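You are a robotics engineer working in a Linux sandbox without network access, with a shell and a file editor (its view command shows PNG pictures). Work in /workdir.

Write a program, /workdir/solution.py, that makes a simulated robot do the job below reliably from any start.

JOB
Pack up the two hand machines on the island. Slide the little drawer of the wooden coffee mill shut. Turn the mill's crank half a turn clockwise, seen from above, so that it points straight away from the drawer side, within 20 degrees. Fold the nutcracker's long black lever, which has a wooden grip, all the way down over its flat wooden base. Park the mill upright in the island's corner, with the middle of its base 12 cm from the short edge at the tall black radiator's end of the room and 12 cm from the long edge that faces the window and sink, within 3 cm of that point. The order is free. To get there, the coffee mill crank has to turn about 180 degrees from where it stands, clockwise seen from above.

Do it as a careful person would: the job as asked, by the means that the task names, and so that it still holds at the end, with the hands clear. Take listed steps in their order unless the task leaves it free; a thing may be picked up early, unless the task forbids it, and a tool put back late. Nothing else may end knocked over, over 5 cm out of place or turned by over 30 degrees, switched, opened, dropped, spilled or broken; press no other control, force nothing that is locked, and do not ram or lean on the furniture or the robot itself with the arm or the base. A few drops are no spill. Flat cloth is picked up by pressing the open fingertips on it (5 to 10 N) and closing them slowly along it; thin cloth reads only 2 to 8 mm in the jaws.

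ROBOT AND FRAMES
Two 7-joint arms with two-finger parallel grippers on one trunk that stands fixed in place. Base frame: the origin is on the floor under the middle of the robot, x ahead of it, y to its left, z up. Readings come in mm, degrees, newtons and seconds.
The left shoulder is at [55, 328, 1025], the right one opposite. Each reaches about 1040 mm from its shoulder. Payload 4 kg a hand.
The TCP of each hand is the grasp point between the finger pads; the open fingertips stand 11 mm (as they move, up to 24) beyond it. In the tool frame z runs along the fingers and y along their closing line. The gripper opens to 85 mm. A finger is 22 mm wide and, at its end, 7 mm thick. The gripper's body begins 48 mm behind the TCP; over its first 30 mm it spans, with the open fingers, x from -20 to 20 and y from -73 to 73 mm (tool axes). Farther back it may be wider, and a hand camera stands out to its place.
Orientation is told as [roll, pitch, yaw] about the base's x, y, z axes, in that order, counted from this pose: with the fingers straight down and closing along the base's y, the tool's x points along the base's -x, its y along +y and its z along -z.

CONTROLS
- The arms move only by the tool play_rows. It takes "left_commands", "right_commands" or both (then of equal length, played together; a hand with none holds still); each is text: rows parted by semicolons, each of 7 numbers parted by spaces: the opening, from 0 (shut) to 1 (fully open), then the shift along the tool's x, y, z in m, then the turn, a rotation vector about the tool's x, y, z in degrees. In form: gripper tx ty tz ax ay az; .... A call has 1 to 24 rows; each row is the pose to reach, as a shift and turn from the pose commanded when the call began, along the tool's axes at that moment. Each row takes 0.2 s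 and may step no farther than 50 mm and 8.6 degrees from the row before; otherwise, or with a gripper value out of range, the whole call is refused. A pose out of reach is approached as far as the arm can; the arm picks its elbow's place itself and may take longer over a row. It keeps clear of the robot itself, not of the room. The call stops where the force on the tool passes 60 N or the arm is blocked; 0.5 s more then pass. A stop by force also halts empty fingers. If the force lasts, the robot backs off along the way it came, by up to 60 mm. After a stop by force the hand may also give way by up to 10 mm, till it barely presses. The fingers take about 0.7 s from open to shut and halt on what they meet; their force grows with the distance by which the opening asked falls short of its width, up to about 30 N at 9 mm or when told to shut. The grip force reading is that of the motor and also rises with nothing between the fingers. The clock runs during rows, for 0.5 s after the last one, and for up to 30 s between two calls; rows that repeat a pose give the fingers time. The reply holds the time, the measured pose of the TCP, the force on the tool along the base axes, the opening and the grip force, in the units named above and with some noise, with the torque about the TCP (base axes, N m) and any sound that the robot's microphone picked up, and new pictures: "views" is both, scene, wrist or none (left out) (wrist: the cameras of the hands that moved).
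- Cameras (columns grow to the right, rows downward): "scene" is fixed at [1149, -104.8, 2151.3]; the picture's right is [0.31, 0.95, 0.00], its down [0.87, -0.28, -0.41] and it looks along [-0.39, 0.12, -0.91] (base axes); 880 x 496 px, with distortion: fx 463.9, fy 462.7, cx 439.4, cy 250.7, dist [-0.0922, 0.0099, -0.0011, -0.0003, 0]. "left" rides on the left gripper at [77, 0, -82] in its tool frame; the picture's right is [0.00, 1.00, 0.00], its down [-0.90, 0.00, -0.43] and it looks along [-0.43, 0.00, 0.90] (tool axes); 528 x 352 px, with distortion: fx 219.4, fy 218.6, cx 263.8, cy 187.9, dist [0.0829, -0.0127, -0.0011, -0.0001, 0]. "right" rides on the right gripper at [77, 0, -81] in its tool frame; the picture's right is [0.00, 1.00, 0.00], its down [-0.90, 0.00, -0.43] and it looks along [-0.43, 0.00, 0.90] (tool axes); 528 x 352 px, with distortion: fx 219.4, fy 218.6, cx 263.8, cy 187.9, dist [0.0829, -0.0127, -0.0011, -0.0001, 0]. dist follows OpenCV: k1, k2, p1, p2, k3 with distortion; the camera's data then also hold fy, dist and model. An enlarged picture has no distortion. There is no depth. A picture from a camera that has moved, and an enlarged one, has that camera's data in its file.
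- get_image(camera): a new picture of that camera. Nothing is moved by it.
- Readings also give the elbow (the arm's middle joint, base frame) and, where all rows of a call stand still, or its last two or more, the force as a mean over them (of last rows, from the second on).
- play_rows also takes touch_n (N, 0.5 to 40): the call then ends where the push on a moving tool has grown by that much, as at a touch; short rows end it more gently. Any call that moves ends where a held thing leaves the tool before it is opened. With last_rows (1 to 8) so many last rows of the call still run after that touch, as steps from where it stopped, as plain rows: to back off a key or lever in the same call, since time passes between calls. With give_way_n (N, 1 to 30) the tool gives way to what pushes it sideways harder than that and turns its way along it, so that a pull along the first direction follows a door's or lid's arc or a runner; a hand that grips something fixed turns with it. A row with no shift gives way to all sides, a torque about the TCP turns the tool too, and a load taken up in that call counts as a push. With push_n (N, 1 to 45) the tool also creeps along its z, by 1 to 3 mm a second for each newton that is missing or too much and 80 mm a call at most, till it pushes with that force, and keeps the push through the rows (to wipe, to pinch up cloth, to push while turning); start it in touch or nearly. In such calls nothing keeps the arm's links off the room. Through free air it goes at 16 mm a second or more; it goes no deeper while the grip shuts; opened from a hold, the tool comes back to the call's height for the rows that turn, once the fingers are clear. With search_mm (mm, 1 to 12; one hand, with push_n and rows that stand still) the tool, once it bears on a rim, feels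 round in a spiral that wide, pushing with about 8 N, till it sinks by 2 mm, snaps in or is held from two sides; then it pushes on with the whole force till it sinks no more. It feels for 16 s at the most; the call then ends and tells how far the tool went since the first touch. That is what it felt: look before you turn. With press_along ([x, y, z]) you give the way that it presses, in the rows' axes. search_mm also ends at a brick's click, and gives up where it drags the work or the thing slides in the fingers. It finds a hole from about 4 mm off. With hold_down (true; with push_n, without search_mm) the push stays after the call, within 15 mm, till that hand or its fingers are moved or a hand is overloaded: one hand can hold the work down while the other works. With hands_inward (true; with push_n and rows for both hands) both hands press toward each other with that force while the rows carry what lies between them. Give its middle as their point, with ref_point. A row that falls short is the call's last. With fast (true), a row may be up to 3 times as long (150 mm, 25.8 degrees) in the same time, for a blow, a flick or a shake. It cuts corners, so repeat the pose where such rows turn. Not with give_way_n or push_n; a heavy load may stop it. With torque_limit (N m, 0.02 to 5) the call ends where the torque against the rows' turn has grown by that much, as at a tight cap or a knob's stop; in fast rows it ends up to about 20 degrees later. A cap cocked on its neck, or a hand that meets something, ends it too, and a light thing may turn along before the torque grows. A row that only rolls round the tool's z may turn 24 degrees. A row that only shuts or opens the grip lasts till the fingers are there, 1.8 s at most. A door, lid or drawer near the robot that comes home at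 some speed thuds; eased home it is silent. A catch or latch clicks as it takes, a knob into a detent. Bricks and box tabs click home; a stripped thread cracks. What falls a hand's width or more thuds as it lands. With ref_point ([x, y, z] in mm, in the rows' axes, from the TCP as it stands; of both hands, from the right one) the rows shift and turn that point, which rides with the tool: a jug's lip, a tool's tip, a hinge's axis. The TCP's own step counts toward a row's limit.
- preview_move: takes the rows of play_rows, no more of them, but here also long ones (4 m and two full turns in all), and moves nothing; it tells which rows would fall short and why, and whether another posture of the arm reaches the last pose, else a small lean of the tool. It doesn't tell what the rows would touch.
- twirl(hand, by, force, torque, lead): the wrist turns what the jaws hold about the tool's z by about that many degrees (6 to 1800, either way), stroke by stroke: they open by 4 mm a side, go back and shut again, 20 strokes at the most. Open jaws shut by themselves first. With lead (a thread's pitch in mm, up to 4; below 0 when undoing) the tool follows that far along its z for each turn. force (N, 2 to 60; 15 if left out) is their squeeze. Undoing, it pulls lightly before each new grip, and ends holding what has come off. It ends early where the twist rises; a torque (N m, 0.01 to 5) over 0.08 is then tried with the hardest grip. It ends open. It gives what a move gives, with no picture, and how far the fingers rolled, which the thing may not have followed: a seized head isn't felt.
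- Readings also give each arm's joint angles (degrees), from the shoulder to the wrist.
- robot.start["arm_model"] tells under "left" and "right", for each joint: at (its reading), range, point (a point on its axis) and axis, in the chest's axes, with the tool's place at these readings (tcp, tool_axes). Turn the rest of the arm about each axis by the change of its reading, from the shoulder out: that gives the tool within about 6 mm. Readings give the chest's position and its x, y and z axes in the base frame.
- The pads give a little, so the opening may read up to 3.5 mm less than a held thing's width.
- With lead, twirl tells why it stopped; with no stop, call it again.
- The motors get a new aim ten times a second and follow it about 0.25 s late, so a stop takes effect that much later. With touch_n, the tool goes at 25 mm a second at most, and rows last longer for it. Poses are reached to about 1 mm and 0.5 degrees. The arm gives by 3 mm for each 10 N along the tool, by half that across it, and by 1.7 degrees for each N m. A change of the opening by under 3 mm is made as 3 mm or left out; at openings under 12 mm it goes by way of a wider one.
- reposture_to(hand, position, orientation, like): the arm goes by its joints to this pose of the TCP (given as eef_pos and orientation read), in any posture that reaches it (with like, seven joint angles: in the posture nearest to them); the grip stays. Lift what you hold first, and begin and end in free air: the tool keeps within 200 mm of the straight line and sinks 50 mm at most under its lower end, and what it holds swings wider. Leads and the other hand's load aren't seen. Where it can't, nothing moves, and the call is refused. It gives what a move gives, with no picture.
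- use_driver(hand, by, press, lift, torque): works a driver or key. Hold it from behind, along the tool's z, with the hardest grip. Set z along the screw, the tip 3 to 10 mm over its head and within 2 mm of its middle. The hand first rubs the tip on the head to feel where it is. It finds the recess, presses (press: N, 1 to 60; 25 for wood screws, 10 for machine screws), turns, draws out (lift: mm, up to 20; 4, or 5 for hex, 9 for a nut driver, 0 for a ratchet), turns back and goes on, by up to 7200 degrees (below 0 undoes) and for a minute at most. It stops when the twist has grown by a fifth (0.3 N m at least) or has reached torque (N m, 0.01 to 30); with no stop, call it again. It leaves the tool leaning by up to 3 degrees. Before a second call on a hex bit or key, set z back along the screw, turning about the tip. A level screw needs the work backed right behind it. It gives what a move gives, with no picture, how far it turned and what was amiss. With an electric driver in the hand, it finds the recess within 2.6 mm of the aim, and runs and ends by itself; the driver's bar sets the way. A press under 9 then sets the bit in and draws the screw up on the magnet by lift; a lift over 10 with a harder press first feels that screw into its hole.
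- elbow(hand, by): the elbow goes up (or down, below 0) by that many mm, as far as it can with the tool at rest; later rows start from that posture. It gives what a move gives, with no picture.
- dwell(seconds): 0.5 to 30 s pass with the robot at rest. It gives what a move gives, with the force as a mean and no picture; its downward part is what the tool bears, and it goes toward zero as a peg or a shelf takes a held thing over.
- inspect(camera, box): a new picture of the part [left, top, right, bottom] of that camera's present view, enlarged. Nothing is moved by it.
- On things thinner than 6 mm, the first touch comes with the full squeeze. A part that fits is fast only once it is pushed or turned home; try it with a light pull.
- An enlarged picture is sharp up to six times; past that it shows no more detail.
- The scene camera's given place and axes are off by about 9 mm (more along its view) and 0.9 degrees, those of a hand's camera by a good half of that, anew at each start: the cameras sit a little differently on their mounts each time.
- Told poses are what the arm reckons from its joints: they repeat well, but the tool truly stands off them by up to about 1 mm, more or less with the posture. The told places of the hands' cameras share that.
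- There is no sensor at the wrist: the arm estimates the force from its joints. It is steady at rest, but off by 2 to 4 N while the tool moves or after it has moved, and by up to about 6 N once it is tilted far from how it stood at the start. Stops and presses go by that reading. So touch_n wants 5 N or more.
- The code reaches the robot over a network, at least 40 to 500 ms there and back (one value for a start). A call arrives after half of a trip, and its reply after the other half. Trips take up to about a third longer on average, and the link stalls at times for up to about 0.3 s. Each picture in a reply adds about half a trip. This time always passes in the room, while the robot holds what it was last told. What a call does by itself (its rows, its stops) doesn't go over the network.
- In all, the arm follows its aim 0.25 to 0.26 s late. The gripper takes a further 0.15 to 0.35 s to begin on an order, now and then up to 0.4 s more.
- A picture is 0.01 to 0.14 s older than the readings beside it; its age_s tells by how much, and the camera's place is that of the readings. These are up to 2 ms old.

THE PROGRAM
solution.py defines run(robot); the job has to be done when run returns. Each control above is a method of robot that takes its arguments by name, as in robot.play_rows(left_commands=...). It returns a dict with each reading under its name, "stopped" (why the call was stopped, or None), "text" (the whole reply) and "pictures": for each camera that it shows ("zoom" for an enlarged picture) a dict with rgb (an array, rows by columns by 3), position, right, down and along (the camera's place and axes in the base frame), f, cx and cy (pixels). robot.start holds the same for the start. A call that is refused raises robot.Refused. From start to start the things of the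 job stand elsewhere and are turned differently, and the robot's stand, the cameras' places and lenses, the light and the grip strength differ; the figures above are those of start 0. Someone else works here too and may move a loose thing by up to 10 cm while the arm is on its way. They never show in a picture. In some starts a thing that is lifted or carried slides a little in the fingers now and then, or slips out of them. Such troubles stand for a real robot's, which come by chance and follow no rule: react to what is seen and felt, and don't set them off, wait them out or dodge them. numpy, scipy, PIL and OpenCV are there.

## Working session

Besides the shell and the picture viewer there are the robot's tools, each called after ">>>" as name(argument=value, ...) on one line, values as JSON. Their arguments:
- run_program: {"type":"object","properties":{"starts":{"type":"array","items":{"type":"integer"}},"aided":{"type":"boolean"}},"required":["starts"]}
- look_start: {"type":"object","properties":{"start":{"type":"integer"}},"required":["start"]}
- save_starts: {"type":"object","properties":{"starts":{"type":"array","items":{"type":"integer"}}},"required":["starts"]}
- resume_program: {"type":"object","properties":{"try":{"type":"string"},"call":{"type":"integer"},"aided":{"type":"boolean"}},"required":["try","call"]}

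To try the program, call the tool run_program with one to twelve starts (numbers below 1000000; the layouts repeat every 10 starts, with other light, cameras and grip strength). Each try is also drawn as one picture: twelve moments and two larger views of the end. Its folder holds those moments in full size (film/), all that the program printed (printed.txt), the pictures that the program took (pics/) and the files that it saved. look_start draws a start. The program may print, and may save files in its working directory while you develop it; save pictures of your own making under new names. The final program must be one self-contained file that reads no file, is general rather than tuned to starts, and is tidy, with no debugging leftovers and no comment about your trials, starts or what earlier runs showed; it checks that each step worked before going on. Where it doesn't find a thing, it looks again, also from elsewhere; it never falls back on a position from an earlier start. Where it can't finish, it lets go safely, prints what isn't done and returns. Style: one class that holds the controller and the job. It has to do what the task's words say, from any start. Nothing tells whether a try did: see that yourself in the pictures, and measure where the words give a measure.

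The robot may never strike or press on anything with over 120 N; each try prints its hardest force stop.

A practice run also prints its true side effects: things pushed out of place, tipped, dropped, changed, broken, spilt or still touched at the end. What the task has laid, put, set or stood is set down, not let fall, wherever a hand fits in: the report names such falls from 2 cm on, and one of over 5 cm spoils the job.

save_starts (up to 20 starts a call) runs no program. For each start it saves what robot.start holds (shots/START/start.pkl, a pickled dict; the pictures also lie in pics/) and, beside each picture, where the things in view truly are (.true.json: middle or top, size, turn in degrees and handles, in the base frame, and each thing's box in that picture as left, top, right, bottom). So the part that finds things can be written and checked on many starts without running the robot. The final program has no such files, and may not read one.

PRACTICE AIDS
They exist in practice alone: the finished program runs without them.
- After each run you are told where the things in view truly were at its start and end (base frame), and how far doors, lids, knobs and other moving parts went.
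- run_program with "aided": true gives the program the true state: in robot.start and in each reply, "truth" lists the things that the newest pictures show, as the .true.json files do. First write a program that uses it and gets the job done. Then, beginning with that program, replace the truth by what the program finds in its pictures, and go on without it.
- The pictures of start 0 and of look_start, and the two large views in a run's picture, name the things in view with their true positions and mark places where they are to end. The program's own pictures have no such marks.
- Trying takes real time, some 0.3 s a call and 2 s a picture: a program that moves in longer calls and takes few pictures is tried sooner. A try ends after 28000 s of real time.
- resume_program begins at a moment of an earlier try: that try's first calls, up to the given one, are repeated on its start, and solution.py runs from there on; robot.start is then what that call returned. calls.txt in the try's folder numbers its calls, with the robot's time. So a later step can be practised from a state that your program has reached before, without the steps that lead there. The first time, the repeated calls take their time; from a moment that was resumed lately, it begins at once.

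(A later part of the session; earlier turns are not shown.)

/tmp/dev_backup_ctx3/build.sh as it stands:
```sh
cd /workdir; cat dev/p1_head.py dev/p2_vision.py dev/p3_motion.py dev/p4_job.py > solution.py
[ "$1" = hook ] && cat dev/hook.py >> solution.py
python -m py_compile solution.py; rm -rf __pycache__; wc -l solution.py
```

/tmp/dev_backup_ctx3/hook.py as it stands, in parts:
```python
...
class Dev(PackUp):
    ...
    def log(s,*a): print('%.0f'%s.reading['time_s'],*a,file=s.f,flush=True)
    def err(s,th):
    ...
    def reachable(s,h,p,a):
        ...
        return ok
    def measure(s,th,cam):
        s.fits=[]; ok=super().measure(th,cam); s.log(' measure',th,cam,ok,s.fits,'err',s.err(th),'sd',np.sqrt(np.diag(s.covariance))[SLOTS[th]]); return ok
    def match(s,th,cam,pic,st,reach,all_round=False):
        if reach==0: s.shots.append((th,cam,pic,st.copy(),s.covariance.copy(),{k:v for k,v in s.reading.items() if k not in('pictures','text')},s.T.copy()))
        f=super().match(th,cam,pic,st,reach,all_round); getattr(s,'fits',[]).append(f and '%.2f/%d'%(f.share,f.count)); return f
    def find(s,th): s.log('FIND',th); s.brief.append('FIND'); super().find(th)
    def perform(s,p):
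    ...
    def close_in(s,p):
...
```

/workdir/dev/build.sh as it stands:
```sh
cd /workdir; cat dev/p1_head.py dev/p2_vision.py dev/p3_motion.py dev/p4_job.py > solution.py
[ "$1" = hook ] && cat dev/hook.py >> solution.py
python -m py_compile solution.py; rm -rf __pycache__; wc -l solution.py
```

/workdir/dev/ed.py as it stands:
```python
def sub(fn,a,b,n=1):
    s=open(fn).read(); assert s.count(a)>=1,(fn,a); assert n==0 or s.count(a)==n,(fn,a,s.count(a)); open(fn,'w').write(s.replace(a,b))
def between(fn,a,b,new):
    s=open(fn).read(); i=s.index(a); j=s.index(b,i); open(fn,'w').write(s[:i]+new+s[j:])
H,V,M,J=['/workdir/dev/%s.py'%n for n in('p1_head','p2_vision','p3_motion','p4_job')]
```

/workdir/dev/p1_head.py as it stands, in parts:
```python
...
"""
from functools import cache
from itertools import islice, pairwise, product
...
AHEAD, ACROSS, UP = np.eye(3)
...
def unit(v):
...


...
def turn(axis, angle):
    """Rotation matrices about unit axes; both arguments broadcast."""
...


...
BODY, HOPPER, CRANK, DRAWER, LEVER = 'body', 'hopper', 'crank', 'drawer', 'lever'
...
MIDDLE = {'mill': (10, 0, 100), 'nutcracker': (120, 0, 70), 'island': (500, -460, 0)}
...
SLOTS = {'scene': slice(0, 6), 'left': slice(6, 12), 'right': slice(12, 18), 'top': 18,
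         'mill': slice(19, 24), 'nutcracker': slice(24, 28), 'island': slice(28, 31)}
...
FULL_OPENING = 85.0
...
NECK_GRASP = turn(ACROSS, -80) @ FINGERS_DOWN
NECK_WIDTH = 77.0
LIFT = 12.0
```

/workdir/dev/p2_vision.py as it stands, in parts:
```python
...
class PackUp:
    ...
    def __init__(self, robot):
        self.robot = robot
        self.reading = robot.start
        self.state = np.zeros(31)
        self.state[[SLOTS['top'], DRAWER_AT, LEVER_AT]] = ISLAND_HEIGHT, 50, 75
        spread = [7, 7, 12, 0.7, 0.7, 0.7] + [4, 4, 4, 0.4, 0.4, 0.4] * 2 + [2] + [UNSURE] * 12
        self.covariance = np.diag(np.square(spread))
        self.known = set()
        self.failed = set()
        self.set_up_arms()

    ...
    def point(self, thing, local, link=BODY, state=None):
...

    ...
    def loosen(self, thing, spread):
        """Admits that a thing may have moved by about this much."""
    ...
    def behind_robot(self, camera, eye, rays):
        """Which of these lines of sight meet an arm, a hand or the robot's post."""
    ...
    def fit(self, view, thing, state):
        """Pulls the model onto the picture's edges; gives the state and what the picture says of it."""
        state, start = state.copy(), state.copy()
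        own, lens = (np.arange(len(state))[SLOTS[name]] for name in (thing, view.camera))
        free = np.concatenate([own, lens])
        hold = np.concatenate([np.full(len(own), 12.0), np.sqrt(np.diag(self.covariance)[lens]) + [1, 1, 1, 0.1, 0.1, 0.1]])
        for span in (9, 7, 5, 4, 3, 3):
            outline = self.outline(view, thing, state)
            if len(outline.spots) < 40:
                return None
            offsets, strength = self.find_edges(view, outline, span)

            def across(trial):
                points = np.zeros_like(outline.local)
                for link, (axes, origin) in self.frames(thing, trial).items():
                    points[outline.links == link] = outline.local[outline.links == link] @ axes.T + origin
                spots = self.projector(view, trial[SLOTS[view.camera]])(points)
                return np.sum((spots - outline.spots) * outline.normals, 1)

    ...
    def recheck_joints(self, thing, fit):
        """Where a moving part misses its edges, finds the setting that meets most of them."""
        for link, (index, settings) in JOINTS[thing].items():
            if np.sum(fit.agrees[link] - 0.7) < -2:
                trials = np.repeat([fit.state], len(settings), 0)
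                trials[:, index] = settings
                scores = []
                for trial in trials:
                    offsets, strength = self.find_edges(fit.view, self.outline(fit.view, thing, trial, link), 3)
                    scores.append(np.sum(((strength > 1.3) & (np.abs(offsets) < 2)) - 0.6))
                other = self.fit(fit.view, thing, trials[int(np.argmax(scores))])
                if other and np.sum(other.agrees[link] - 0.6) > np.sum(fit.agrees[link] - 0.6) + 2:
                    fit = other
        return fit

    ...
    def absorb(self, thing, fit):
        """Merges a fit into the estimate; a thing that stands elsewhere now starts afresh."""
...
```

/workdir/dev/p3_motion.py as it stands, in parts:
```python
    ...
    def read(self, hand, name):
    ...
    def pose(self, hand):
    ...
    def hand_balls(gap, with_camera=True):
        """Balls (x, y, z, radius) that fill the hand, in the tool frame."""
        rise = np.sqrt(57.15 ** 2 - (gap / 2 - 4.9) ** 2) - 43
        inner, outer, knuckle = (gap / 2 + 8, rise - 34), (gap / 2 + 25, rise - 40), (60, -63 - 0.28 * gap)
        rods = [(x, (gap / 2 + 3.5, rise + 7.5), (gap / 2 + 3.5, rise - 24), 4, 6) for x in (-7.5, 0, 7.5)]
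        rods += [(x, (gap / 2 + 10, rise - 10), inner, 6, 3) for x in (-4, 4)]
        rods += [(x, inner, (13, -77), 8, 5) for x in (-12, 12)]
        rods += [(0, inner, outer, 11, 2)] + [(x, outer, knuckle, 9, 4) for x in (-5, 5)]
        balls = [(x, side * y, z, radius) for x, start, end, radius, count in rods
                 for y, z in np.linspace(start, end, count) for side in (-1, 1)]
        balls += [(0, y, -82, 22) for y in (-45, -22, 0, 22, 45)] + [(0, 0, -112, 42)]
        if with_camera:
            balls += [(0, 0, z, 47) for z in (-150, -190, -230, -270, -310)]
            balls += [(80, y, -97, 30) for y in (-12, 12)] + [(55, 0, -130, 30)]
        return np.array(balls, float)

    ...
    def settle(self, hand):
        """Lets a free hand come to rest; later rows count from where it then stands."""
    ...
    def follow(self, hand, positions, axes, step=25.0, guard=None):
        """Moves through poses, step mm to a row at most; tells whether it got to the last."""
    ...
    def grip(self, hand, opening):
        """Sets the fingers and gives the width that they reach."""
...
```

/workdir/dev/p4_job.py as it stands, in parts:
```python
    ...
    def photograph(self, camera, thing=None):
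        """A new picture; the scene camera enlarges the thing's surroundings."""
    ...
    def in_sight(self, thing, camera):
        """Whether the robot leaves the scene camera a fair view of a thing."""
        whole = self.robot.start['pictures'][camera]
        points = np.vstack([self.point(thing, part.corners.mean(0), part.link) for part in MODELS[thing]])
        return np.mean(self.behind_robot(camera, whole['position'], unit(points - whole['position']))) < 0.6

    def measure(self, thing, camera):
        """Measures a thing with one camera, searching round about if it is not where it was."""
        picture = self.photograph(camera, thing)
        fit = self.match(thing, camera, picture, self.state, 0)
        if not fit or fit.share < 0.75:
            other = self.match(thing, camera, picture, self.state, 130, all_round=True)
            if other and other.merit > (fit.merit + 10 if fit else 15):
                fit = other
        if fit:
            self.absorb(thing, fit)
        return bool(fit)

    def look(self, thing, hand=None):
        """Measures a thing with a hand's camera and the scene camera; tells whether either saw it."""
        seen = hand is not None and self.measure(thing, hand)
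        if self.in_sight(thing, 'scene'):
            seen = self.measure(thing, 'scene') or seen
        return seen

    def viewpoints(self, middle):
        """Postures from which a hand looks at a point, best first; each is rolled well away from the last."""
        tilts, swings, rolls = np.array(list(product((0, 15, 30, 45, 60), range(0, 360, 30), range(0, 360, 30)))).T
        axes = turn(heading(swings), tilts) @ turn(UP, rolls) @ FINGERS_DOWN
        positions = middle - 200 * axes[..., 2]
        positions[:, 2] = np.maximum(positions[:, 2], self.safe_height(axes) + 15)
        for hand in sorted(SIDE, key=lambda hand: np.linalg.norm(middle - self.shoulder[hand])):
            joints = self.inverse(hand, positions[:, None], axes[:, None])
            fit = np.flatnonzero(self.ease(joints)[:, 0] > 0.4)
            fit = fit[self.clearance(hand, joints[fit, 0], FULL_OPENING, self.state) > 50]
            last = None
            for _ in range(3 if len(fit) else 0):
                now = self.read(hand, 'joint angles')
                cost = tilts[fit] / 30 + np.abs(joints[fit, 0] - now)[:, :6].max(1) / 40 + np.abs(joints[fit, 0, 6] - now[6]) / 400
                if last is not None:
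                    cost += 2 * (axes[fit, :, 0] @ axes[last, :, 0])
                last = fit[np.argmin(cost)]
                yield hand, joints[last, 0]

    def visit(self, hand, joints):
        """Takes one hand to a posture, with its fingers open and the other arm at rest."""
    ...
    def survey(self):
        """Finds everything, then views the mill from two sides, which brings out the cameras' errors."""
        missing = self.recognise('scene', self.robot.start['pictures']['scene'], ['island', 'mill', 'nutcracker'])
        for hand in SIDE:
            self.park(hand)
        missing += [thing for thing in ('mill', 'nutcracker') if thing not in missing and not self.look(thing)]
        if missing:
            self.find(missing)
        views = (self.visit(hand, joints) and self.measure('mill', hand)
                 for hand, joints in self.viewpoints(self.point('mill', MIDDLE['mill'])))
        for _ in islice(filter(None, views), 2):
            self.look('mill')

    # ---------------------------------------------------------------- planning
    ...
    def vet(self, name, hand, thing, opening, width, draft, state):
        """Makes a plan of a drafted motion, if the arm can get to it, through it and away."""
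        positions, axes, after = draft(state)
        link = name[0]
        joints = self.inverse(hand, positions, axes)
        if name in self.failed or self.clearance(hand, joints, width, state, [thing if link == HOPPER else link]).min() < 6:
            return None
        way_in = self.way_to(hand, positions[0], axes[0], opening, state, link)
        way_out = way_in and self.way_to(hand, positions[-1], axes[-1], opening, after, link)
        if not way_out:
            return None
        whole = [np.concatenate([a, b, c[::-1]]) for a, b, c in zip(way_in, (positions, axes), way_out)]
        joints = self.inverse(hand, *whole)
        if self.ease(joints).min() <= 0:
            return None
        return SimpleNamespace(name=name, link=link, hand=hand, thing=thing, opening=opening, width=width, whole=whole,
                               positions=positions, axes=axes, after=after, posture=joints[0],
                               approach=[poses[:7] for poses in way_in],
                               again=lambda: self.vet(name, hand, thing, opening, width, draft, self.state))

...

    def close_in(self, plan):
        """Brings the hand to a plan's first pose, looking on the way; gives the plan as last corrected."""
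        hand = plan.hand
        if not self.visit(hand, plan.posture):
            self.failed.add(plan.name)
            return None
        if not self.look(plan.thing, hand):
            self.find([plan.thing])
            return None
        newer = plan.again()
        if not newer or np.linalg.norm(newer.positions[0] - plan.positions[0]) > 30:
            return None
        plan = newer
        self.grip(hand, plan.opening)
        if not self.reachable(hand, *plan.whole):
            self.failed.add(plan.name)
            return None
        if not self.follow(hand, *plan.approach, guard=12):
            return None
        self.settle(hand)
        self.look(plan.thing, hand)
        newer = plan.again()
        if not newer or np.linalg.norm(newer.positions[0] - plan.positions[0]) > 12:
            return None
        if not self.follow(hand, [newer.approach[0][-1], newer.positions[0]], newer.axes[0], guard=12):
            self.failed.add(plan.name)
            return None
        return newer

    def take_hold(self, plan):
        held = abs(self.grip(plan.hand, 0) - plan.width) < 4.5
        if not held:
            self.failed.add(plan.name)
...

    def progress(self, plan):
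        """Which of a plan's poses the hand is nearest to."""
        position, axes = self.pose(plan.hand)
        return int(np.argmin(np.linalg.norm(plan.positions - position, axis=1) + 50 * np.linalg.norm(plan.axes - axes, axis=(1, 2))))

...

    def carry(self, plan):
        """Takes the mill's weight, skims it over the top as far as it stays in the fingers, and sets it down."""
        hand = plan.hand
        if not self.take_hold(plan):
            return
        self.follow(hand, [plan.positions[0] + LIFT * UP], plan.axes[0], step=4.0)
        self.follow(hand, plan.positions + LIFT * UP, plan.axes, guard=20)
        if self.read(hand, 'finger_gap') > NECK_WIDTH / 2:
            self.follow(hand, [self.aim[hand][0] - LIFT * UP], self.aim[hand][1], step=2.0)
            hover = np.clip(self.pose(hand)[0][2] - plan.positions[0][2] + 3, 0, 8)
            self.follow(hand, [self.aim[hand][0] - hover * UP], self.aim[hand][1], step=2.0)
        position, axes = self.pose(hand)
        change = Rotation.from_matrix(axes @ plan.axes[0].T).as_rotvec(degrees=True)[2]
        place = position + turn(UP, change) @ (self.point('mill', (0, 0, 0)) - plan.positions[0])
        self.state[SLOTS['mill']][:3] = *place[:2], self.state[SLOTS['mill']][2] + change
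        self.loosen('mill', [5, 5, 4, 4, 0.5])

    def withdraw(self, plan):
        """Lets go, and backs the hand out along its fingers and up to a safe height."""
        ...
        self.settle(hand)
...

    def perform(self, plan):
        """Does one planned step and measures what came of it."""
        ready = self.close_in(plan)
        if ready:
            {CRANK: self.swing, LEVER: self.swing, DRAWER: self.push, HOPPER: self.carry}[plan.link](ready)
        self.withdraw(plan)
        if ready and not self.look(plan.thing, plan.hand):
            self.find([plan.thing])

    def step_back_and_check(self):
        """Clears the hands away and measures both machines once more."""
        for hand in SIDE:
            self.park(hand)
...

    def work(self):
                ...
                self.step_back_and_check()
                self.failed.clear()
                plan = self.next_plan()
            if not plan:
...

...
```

```bash
cd /workdir && python - <<'E'
exec(open('/workdir/dev/ed.py').read())
sub(H,"from functools import cache","from collections import Counter\nfrom functools import cache")
sub(M,"""        balls += [(0, y, -82, 22) for y in (-45, -22, 0, 22, 45)] + [(0, 0, -112, 42)]
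""","""        balls += [(0, y, -82, 22) for y in (-45, -22, 0, 22, 45)] + [(0, 0, -112, 42)]
        balls += [(-44, y, z, 16) for y in (-8, 8) for z in (-90, -106)]
""")
sub(V,"        self.failed = set()\n","        self.setbacks = Counter()\n")
sub(V,"if other and np.sum(other.agrees[link] - 0.6) > np.sum(fit.agrees[link] - 0.6) + 2:","if other and np.sum(other.agrees[link] - 0.6) > max(np.sum(fit.agrees[link] - 0.6), 0) + 2:")
between(J,"    def measure(self, thing, camera):","    def viewpoints(",'''    def measure(self, thing, camera):
        """Fits a thing to a new picture, searching round about if it is not where it was."""
        picture = self.photograph(camera, thing)
        fit = self.match(thing, camera, picture, self.state, 0)
        if not fit or fit.share < 0.75:
            other = self.match(thing, camera, picture, self.state, 130, all_round=True)
            if other and other.merit > (fit.merit + 10 if fit else 15):
                fit = other
        return fit

    def look(self, thing, hand=None):
        """Measures a thing with a hand's camera and the scene camera; the better view has the last word."""
        cameras = [hand] * bool(hand) + ['scene'] * self.in_sight(thing, 'scene')
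        fits = [fit for fit in (self.measure(thing, camera) for camera in cameras) if fit]
        for fit in sorted(fits, key=lambda fit: fit.merit):
            self.absorb(thing, fit)
        return [fit.view.camera for fit in fits]

''')
sub(J,"return np.mean(self.behind_robot(camera, whole['position'], unit(points - whole['position']))) < 0.6","return bool(np.mean(self.behind_robot(camera, whole['position'], unit(points - whole['position']))) < 0.6)")
sub(J,"""        views = (self.visit(hand, joints) and self.measure('mill', hand)
                 for hand, joints in self.viewpoints(self.point('mill', MIDDLE['mill'])))
        for _ in islice(filter(None, views), 2):
            self.look('mill')
""","""        views = 0
        for hand, joints in self.viewpoints(self.point('mill', MIDDLE['mill'])):
            views += self.visit(hand, joints) and hand in self.look('mill', hand)
            if views == 2:
                break
""")
sub(J,"if name in self.failed or self.clearance","if self.setbacks[name] >= 2 or self.clearance")
between(J,"    def close_in(self, plan):","    def progress(",'''    def close_in(self, plan):
        """Brings the hand to a plan's first pose, looking on the way; gives the plan as last corrected."""
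        hand = plan.hand
        if not self.visit(hand, plan.posture):
            return self.give_up(plan)
        plan = self.update(plan, 30)
        if not plan:
            return None
        self.grip(hand, plan.opening)
        if not self.reachable(hand, *plan.whole):
            return self.give_up(plan)
        if not self.follow(hand, *plan.approach, guard=12):
            self.look(plan.thing, hand)
            return None
        self.settle(hand)
        plan = self.update(plan, 12)
        if plan and not self.follow(hand, [plan.approach[0][-1], plan.positions[0]], plan.axes[0], guard=12):
            return self.give_up(plan)
        return plan

    def update(self, plan, leeway):
        """Looks again; gives the plan as it now has to be, if the thing is about where it was."""
        newer = self.look(plan.thing, plan.hand) and plan.again()
        return newer if newer and np.linalg.norm(newer.positions[0] - plan.positions[0]) < leeway else None

    def give_up(self, plan):
        self.setbacks[plan.name] += 2

    def take_hold(self, plan):
        return abs(self.grip(plan.hand, 0) - plan.width) < 4.5 or self.give_up(plan)

''')
between(J,"    def carry(self, plan):","    def withdraw(",'''    def lower(self, hand, height):
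        """Sinks the hand until it is truly down at a height; a loaded arm lags behind its aim."""
        for _ in range(4):
            excess = self.pose(hand)[0][2] - height
            if excess > 1.5:
                self.follow(hand, [self.aim[hand][0] - max(excess, 4) * UP], self.aim[hand][1], step=2.0)

    def carry(self, plan):
        """Carries the mill just over the top, or skims it where the arm is too far out to lift it."""
        hand, height = plan.hand, plan.positions[0][2]
        if not self.take_hold(plan):
            return
        reach = np.linalg.norm((plan.positions - self.shoulder[hand])[:, :2], axis=1)
        positions = plan.positions + np.outer(np.interp(reach, (680, 820), (LIFT, 3)), UP)
        self.follow(hand, positions[:1], plan.axes[0], step=4.0)
        self.follow(hand, positions, plan.axes, guard=22)
        self.lower(hand, height)
        position, axes = self.pose(hand)
        self.grip(hand, FULL_OPENING)
        self.lower(hand, height)
        change = Rotation.from_matrix(axes @ plan.axes[0].T).as_rotvec(degrees=True)[2]
        place = position + turn(UP, change) @ (self.point('mill', (0, 0, 0)) - plan.positions[0])
        self.state[SLOTS['mill']][:3] = *place[:2], self.state[SLOTS['mill']][2] + change
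        self.loosen('mill', [5, 5, 4, 4, 2])

''')
between(J,"    def perform(self, plan):","    def step_back",'''    def perform(self, plan):
        """Does one planned step and measures what came of it."""
        ready = self.close_in(plan)
        if ready:
            {CRANK: self.swing, LEVER: self.swing, DRAWER: self.push, HOPPER: self.carry}[plan.link](ready)
        else:
            self.setbacks[plan.name] += 1
        self.withdraw(plan)
        if not self.look(plan.thing, plan.hand):
            self.find([plan.thing])

''')
sub(J,"                self.failed.clear()\n","                self.setbacks.clear()\n")
sub(J,"""            self.look(plan.thing, hand)
            return None
        self.settle(hand)""","""            return None
        self.settle(hand)""")
sub(H,"NECK_WIDTH = 77.0","NECK_WIDTH = 78.0")
s=open('dev/hook.py').read()
s=s.replace("""    def measure(s,th,cam):
        s.fits=[]; ok=super().measure(th,cam); s.log(' measure',th,cam,ok,s.fits,'err',s.err(th),'sd',np.sqrt(np.diag(s.covariance))[SLOTS[th]]); return ok
""","""    def look(s,th,hand=None):
        s.fits=[]; b=s.state.copy(); ok=super().look(th,hand); d=(s.state-b)[SLOTS[th]]; s.log(' look',th,ok,s.fits,'step',d,'err',s.err(th),'sd',np.sqrt(np.diag(s.covariance))[SLOTS[th]])
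        if np.linalg.norm(d[:2])>20: s.brief.append('MOVED%.0f'%np.linalg.norm(d[:2]))
        return ok
""").replace("f and '%.2f/%d'%(f.share,f.count))","f and '%s%.2f/%d'%(cam[0],f.share,f.count))")
open('dev/hook.py','w').write(s)
E
grep -n "failed" dev/p*.py; sh dev/build.sh hook; export OMP_NUM_THREADS=1 OPENBLAS_NUM_THREADS=1; (timeout 500 python dev/t5.py runs/016_start6 runs/016_start3 > /tmp/a.txt &  timeout 500 python dev/t5.py runs/016_start7 runs/016_start8 > /tmp/b.txt; wait); cat /tmp/a.txt /tmp/b.txt
```

```text
1374 solution.py
  3 mill scene none, prior err [-1.1 -3.3 -0.7  0.4  0.1]
runs/016_start6 87 bad 0 none 1
  32 mill right none, prior err [ 0.4  0.7 -0.1 -0.1  0. ]
runs/016_start3 38 bad 0 none 1
  32 mill right none, prior err [ 2.3  1.3  0.   0.4 -0.4]
runs/016_start7 38 bad 0 none 1
  48 mill left none, prior err [-0.3  1.4  0.3 -0.6  0.4]
runs/016_start8 54 bad 0 none 1
```

>>> run_program(starts=[1,2,4,5,9,16,70], aided=true)

```text
start 1: the program ran to its end; ended at 359 s after 145 calls; force stops 0; side effects: none; picture: runs/019_start1/film.png
truly, at the start (base frame, mm): coffee mill drawer middle [643.0, -282.0, 945.0], slid to 50.0 (shut 0.0, open 70.0); coffee mill crank middle [641.0, -268.0, 1098.0], turned to 90.0 degrees (shut 0.0, open 360.0); nutcracker lever middle [808.0, 140.0, 1112.0], turned to 74.9 degrees (shut 75.0, open 0.0); coffee mill middle [636.0, -208.0, 985.0], turned 5.0 degrees; island far end top [900.0, 20.0, 910.0], turned -180.0 degrees; front right hob knob middle [547.0, 535.0, 928.0], turned to 0.0 degrees (shut 0.0, open 150.0); rear right hob knob middle [547.0, 605.0, 928.0], turned to 0.0 degrees (shut 0.0, open 150.0); front right burner cap middle [690.0, 525.0, 941.0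], turned 180.0 degrees; front left hob knob middle [547.0, 675.0, 928.0], turned to 0.0 degrees (shut 0.0, open 150.0)
truly, at the end (base frame, mm): coffee mill drawer middle [568.0, -239.0, 945.0], slid to 0.0 (shut 0.0, open 70.0); coffee mill crank middle [541.0, -159.0, 1098.0], turned to 271.9 degrees (shut 0.0, open 360.0); nutcracker lever middle [698.0, 140.0, 967.0], turned to -0.0 degrees (shut 75.0, open 0.0); coffee mill middle [560.0, -216.0, 985.0], turned 20.0 degrees; island far end top [900.0, 20.0, 910.0], turned -180.0 degrees
truly, parts that move: coffee mill drawer slides from 0 (shut) to 70 (open) mm: 50 at the start, -0 to 50 on the way, 0 at the end; coffee mill crank turns from 0 (shut) to 360 (open) degrees: 90 at the start, 90 to 271.9 on the way, 271.9 at the end; nutcracker lever turns from 75 (shut) to 0 (open) degrees: 74.9 at the start, -0 to 75 on the way, -0 at the end; front right hob knob turns from 0 (shut) to 150 (open) degrees: 0 at the start, 0 to 0 on the way, 0 at the end; rear right hob knob turns from 0 (shut) to 150 (open) degrees: 0 at the start, 0 to 0 on the way, 0 at the end; front left hob knob turns from 0 (shut) to 150 (open) degrees: 0 at the start, 0 to 0 on the way, 0 at the end
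Both machines are packed up.
leL (1) leL (1) ! hoR (0) crR (0) drR (1)
off 4 crank 182 drawer 0.0 lever -0.0 nut moved 0 tilt 2 cpu 60

start 2: the program ran to its end; ended at 418 s after 149 calls; force stops 0; side effects: none; picture: runs/019_start2/film.png
truly, at the start (base frame, mm): coffee mill drawer middle [666.0, -303.0, 945.0], slid to 50.0 (shut 0.0, open 70.0); coffee mill crank middle [677.0, -293.0, 1098.0], turned to 90.0 degrees (shut 0.0, open 360.0); nutcracker lever middle [884.0, 195.0, 1112.0], turned to 74.9 degrees (shut 75.0, open 0.0); coffee mill middle [719.0, -250.0, 985.0], turned -45.0 degrees; island far end top [850.0, 20.0, 910.0], turned -180.0 degrees; front right hob knob middle [497.0, 535.0, 928.0], turned to 0.0 degrees (shut 0.0, open 150.0); rear right hob knob middle [497.0, 605.0, 928.0], turned to 0.0 degrees (shut 0.0, open 150.0); front right burner cap middle [640.0, 525.0, 941.0], turned 180.0 degrees; front left hob knob middle [497.0, 675.0, 928.0], turned to 0.0 degrees (shut 0.0, open 150.0)
truly, at the end (base frame, mm): coffee mill drawer middle [495.0, -234.0, 945.0], slid to 0.0 (shut 0.0, open 70.0); coffee mill crank middle [556.0, -176.0, 1098.0], turned to 272.9 degrees (shut 0.0, open 360.0); nutcracker lever middle [775.0, 195.0, 967.0], turned to -0.0 degrees (shut 75.0, open 0.0); coffee mill middle [512.0, -217.0, 985.0], turned -45.0 degrees; island far end top [850.0, 20.0, 910.0], turned -180.0 degrees
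truly, parts that move: coffee mill drawer slides from 0 (shut) to 70 (open) mm: 50 at the start, -0 to 50 on the way, 0 at the end; coffee mill crank turns from 0 (shut) to 360 (open) degrees: 90 at the start, 89.7 to 272.9 on the way, 272.9 at the end; nutcracker lever turns from 75 (shut) to 0 (open) degrees: 74.9 at the start, -0 to 74.9 on the way, -0 at the end; front right hob knob turns from 0 (shut) to 150 (open) degrees: 0 at the start, 0 to 0 on the way, 0 at the end; rear right hob knob turns from 0 (shut) to 150 (open) degrees: 0 at the start, 0 to 0 on the way, 0 at the end; front left hob knob turns from 0 (shut) to 150 (open) degrees: 0 at the start, 0 to 0 on the way, 0 at the end
Both machines are packed up.
leL (3) leL (3) ! hoR (1) crR (1) drR (1) thud
off 4 crank 183 drawer 0.0 lever -0.0 nut moved 1 tilt 0 cpu 62

start 4: the program ran to its end; ended at 333 s after 124 calls; force stops 0; side effects: none; picture: runs/019_start4/film.png
truly, at the start (base frame, mm): coffee mill drawer middle [564.0, -156.0, 945.0], slid to 50.0 (shut 0.0, open 70.0); coffee mill crank middle [572.0, -143.0, 1098.0], turned to 90.0 degrees (shut 0.0, open 360.0); nutcracker lever middle [733.0, 90.0, 1112.0], turned to 74.9 degrees (shut 75.0, open 0.0); coffee mill middle [601.0, -91.0, 985.0], turned -29.0 degrees; island far end top [850.0, -30.0, 910.0], turned -180.0 degrees; front right hob knob middle [497.0, 485.0, 928.0], turned to 0.0 degrees (shut 0.0, open 150.0); rear right hob knob middle [497.0, 555.0, 928.0], turned to 0.0 degrees (shut 0.0, open 150.0); front right burner cap middle [640.0, 475.0, 941.0], turned 180.0 degrees; front left hob knob middle [497.0, 625.0, 928.0], turned to 0.0 degrees (shut 0.0, open 150.0); bench nutcracker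 middle [644.0, 90.0, 947.0], turned -180.0 degrees; rear left hob knob middle [497.0, 695.0, 928.0], turned to 0.0 degrees (shut 0.0, open 150.0); right pan support middle [740.0, 475.0, 942.0], turned -90.0 degrees
truly, at the end (base frame, mm): coffee mill drawer middle [499.0, -279.0, 945.0], slid to 0.0 (shut 0.0, open 70.0); coffee mill crank middle [560.0, -221.0, 1098.0], turned to 263.0 degrees (shut 0.0, open 360.0); nutcracker lever middle [624.0, 90.0, 967.0], turned to -0.0 degrees (shut 75.0, open 0.0); coffee mill middle [518.0, -264.0, 985.0], turned -52.0 degrees; island far end top [850.0, -30.0, 910.0], turned -180.0 degrees; front right hob knob middle [497.0, 485.0, 928.0], turned to 0.0 degrees (shut 0.0, open 150.0)
truly, parts that move: coffee mill drawer slides from 0 (shut) to 70 (open) mm: 50 at the start, -0 to 50 on the way, 0 at the end; coffee mill crank turns from 0 (shut) to 360 (open) degrees: 90 at the start, 89.1 to 263 on the way, 263 at the end; nutcracker lever turns from 75 (shut) to 0 (open) degrees: 74.9 at the start, -0 to 75 on the way, -0 at the end; front right hob knob turns from 0 (shut) to 150 (open) degrees: 0 at the start, 0 to 0 on the way, 0 at the end; rear right hob knob turns from 0 (shut) to 150 (open) degrees: 0 at the start, 0 to 0 on the way, 0 at the end; front left hob knob turns from 0 (shut) to 150 (open) degrees: 0 at the start, 0 to 0 on the way, 0 at the end; rear left hob knob turns from 0 (shut) to 150 (open) degrees: 0 at the start, 0 to 0 on the way, 0 at the end
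Both machines are packed up.
leL REF REF (3) hoR (3) crR (3) drR (2) thud
off 10 crank 173 drawer 0.0 lever -0.0 nut moved 0 tilt 1 cpu 70

start 5: the program ran to its end; ended at 326 s after 119 calls; force stops 0; side effects: none; picture: runs/019_start5/film.png
truly, at the start (base frame, mm): coffee mill drawer middle [638.0, -188.0, 945.0], slid to 50.0 (shut 0.0, open 70.0); coffee mill crank middle [627.0, -198.0, 1098.0], turned to 90.0 degrees (shut 0.0, open 360.0); nutcracker lever middle [739.0, 140.0, 1112.0], turned to 74.9 degrees (shut 75.0, open 0.0); coffee mill middle [585.0, -241.0, 985.0], turned 135.0 degrees; island far end top [850.0, 20.0, 910.0], turned -180.0 degrees; front right hob knob middle [497.0, 535.0, 928.0], turned to 0.0 degrees (shut 0.0, open 150.0); rear right hob knob middle [497.0, 605.0, 928.0], turned to 0.0 degrees (shut 0.0, open 150.0); front right burner cap middle [640.0, 525.0, 941.0], turned 180.0 degrees; bench nutcracker middle [650.0, 140.0, 947.0], turned -180.0 degrees; front left hob knob middle [497.0, 675.0, 928.0], turned to 0.0 degrees (shut 0.0, open 150.0)
truly, at the end (base frame, mm): coffee mill drawer middle [528.0, -202.0, 945.0], slid to 0.0 (shut 0.0, open 70.0); coffee mill crank middle [466.0, -260.0, 1098.0], turned to 272.2 degrees (shut 0.0, open 360.0); nutcracker lever middle [632.0, 140.0, 967.0], turned to -0.0 degrees (shut 75.0, open 0.0); coffee mill middle [510.0, -219.0, 985.0], turned 135.0 degrees; island far end top [850.0, 20.0, 910.0], turned -180.0 degrees
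truly, parts that move: coffee mill drawer slides from 0 (shut) to 70 (open) mm: 50 at the start, -0 to 50 on the way, 0 at the end; coffee mill crank turns from 0 (shut) to 360 (open) degrees: 90 at the start, 90 to 272.4 on the way, 272.2 at the end; nutcracker lever turns from 75 (shut) to 0 (open) degrees: 74.9 at the start, -0 to 75 on the way, -0 at the end; front right hob knob turns from 0 (shut) to 150 (open) degrees: 0 at the start, 0 to 0 on the way, 0 at the end; rear right hob knob turns from 0 (shut) to 150 (open) degrees: 0 at the start, 0 to 0 on the way, 0 at the end; front left hob knob turns from 0 (shut) to 150 (open) degrees: 0 at the start, 0 to 0 on the way, 0 at the end
Both machines are packed up.
leL (4) hoR (1) crR (0) drR (1)
off 1 crank 182 drawer 0.0 lever -0.0 nut moved 3 tilt 0 cpu 78

start 9: the program ran to its end; ended at 376 s after 111 calls; force stops 0; side effects: none; picture: runs/019_start9/film.png
truly, at the start (base frame, mm): coffee mill drawer middle [471.0, 198.0, 945.0], slid to 50.0 (shut 0.0, open 70.0); coffee mill crank middle [478.0, 185.0, 1098.0], turned to 90.0 degrees (shut 0.0, open 360.0); nutcracker lever middle [840.0, 113.0, 1112.0], turned to 74.9 degrees (shut 75.0, open 0.0); coffee mill middle [504.0, 131.0, 985.0], turned -154.0 degrees; island far end top [720.0, 250.0, 910.0], turned 90.0 degrees
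truly, at the end (base frame, mm): coffee mill drawer middle [464.0, 599.0, 945.0], slid to 0.0 (shut 0.0, open 70.0); coffee mill crank middle [542.0, 567.0, 1098.0], turned to 273.0 degrees (shut 0.0, open 360.0); nutcracker lever middle [840.0, 223.0, 967.0], turned to -0.0 degrees (shut 75.0, open 0.0); coffee mill middle [487.0, 590.0, 985.0], turned -110.0 degrees; island far end top [720.0, 250.0, 910.0], turned 90.0 degrees
truly, parts that move: coffee mill drawer slides from 0 (shut) to 70 (open) mm: 50 at the start, -0 to 50 on the way, 0 at the end; coffee mill crank turns from 0 (shut) to 360 (open) degrees: 90 at the start, 89.8 to 273 on the way, 273 at the end; nutcracker lever turns from 75 (shut) to 0 (open) degrees: 74.9 at the start, -0 to 74.9 on the way, -0 at the end
Both machines are packed up.
leL (1) hoL (1) crL (0) drL (1) thud
off 7 crank 183 drawer 0.0 lever -0.0 nut moved 0 tilt 1 cpu 85

start 16: the program ran to its end; ended at 333 s after 120 calls; force stops 0; side effects: none; picture: runs/019_start16/film.png
truly, at the start (base frame, mm): coffee mill drawer middle [486.0, -16.0, 945.0], slid to 50.0 (shut 0.0, open 70.0); coffee mill crank middle [499.0, -9.0, 1098.0], turned to 90.0 degrees (shut 0.0, open 360.0); nutcracker lever middle [840.0, 2.0, 1112.0], turned to 74.9 degrees (shut 75.0, open 0.0); coffee mill middle [552.0, 19.0, 985.0], turned -62.0 degrees; island far end top [720.0, 150.0, 910.0], turned 90.0 degrees
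truly, at the end (base frame, mm): coffee mill drawer middle [474.0, 462.0, 945.0], slid to 0.0 (shut 0.0, open 70.0); coffee mill crank middle [524.0, 530.0, 1098.0], turned to 272.5 degrees (shut 0.0, open 360.0); nutcracker lever middle [841.0, 111.0, 967.0], turned to -0.0 degrees (shut 75.0, open 0.0); coffee mill middle [488.0, 482.0, 985.0], turned -34.0 degrees; island far end top [720.0, 150.0, 910.0], turned 90.0 degrees
truly, parts that move: coffee mill drawer slides from 0 (shut) to 70 (open) mm: 50 at the start, -0 to 50 on the way, 0 at the end; coffee mill crank turns from 0 (shut) to 360 (open) degrees: 90 at the start, 89.3 to 272.5 on the way, 272.5 at the end; nutcracker lever turns from 75 (shut) to 0 (open) degrees: 74.9 at the start, -0 to 75 on the way, -0 at the end
Both machines are packed up.
leL (1) hoL (1) crL (1) drL (1) thud
off 11 crank 182 drawer 0.0 lever -0.0 nut moved 1 tilt 2 cpu 72

start 70: the program ran to its end; ended at 372 s after 143 calls; force stops 0; side effects: none; picture: runs/019_start70/film.png
truly, at the start (base frame, mm): coffee mill drawer middle [499.0, -16.0, 945.0], slid to 50.0 (shut 0.0, open 70.0); coffee mill crank middle [507.0, -28.0, 1098.0], turned to 90.0 degrees (shut 0.0, open 360.0); nutcracker lever middle [884.0, 49.0, 1112.0], turned to 74.9 degrees (shut 75.0, open 0.0); coffee mill middle [540.0, -78.0, 985.0], turned -146.0 degrees; island far end top [850.0, 20.0, 910.0], turned -180.0 degrees; front right hob knob middle [497.0, 535.0, 928.0], turned to 0.0 degrees (shut 0.0, open 150.0); rear right hob knob middle [497.0, 605.0, 928.0], turned to 0.0 degrees (shut 0.0, open 150.0); front right burner cap middle [640.0, 525.0, 941.0], turned 180.0 degrees; front left hob knob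 middle [497.0, 675.0, 928.0], turned to 0.0 degrees (shut 0.0, open 150.0)
truly, at the end (base frame, mm): coffee mill drawer middle [498.0, -200.0, 945.0], slid to 0.0 (shut 0.0, open 70.0); coffee mill crank middle [544.0, -272.0, 1098.0], turned to 272.7 degrees (shut 0.0, open 360.0); nutcracker lever middle [775.0, 49.0, 967.0], turned to -0.0 degrees (shut 75.0, open 0.0); coffee mill middle [512.0, -221.0, 985.0], turned -146.0 degrees; island far end top [850.0, 20.0, 910.0], turned -180.0 degrees
truly, parts that move: coffee mill drawer slides from 0 (shut) to 70 (open) mm: 50 at the start, -0 to 50 on the way, 0 at the end; coffee mill crank turns from 0 (shut) to 360 (open) degrees: 90 at the start, 89.2 to 272.7 on the way, 272.7 at the end; nutcracker lever turns from 75 (shut) to 0 (open) degrees: 74.9 at the start, -0 to 75 on the way, -0 at the end; front right hob knob turns from 0 (shut) to 150 (open) degrees: 0 at the start, 0 to 0 on the way, 0 at the end; rear right hob knob turns from 0 (shut) to 150 (open) degrees: 0 at the start, 0 to 0 on the way, 0 at the end; front left hob knob turns from 0 (shut) to 150 (open) degrees: 0 at the start, 0 to 0 on the way, 0 at the end
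Both machines are packed up.
leL (3) leL (2) hoR (1) crR (1) drR (1)
off 2 crank 183 drawer 0.0 lever -0.0 nut moved 1 tilt 1 cpu 90
```

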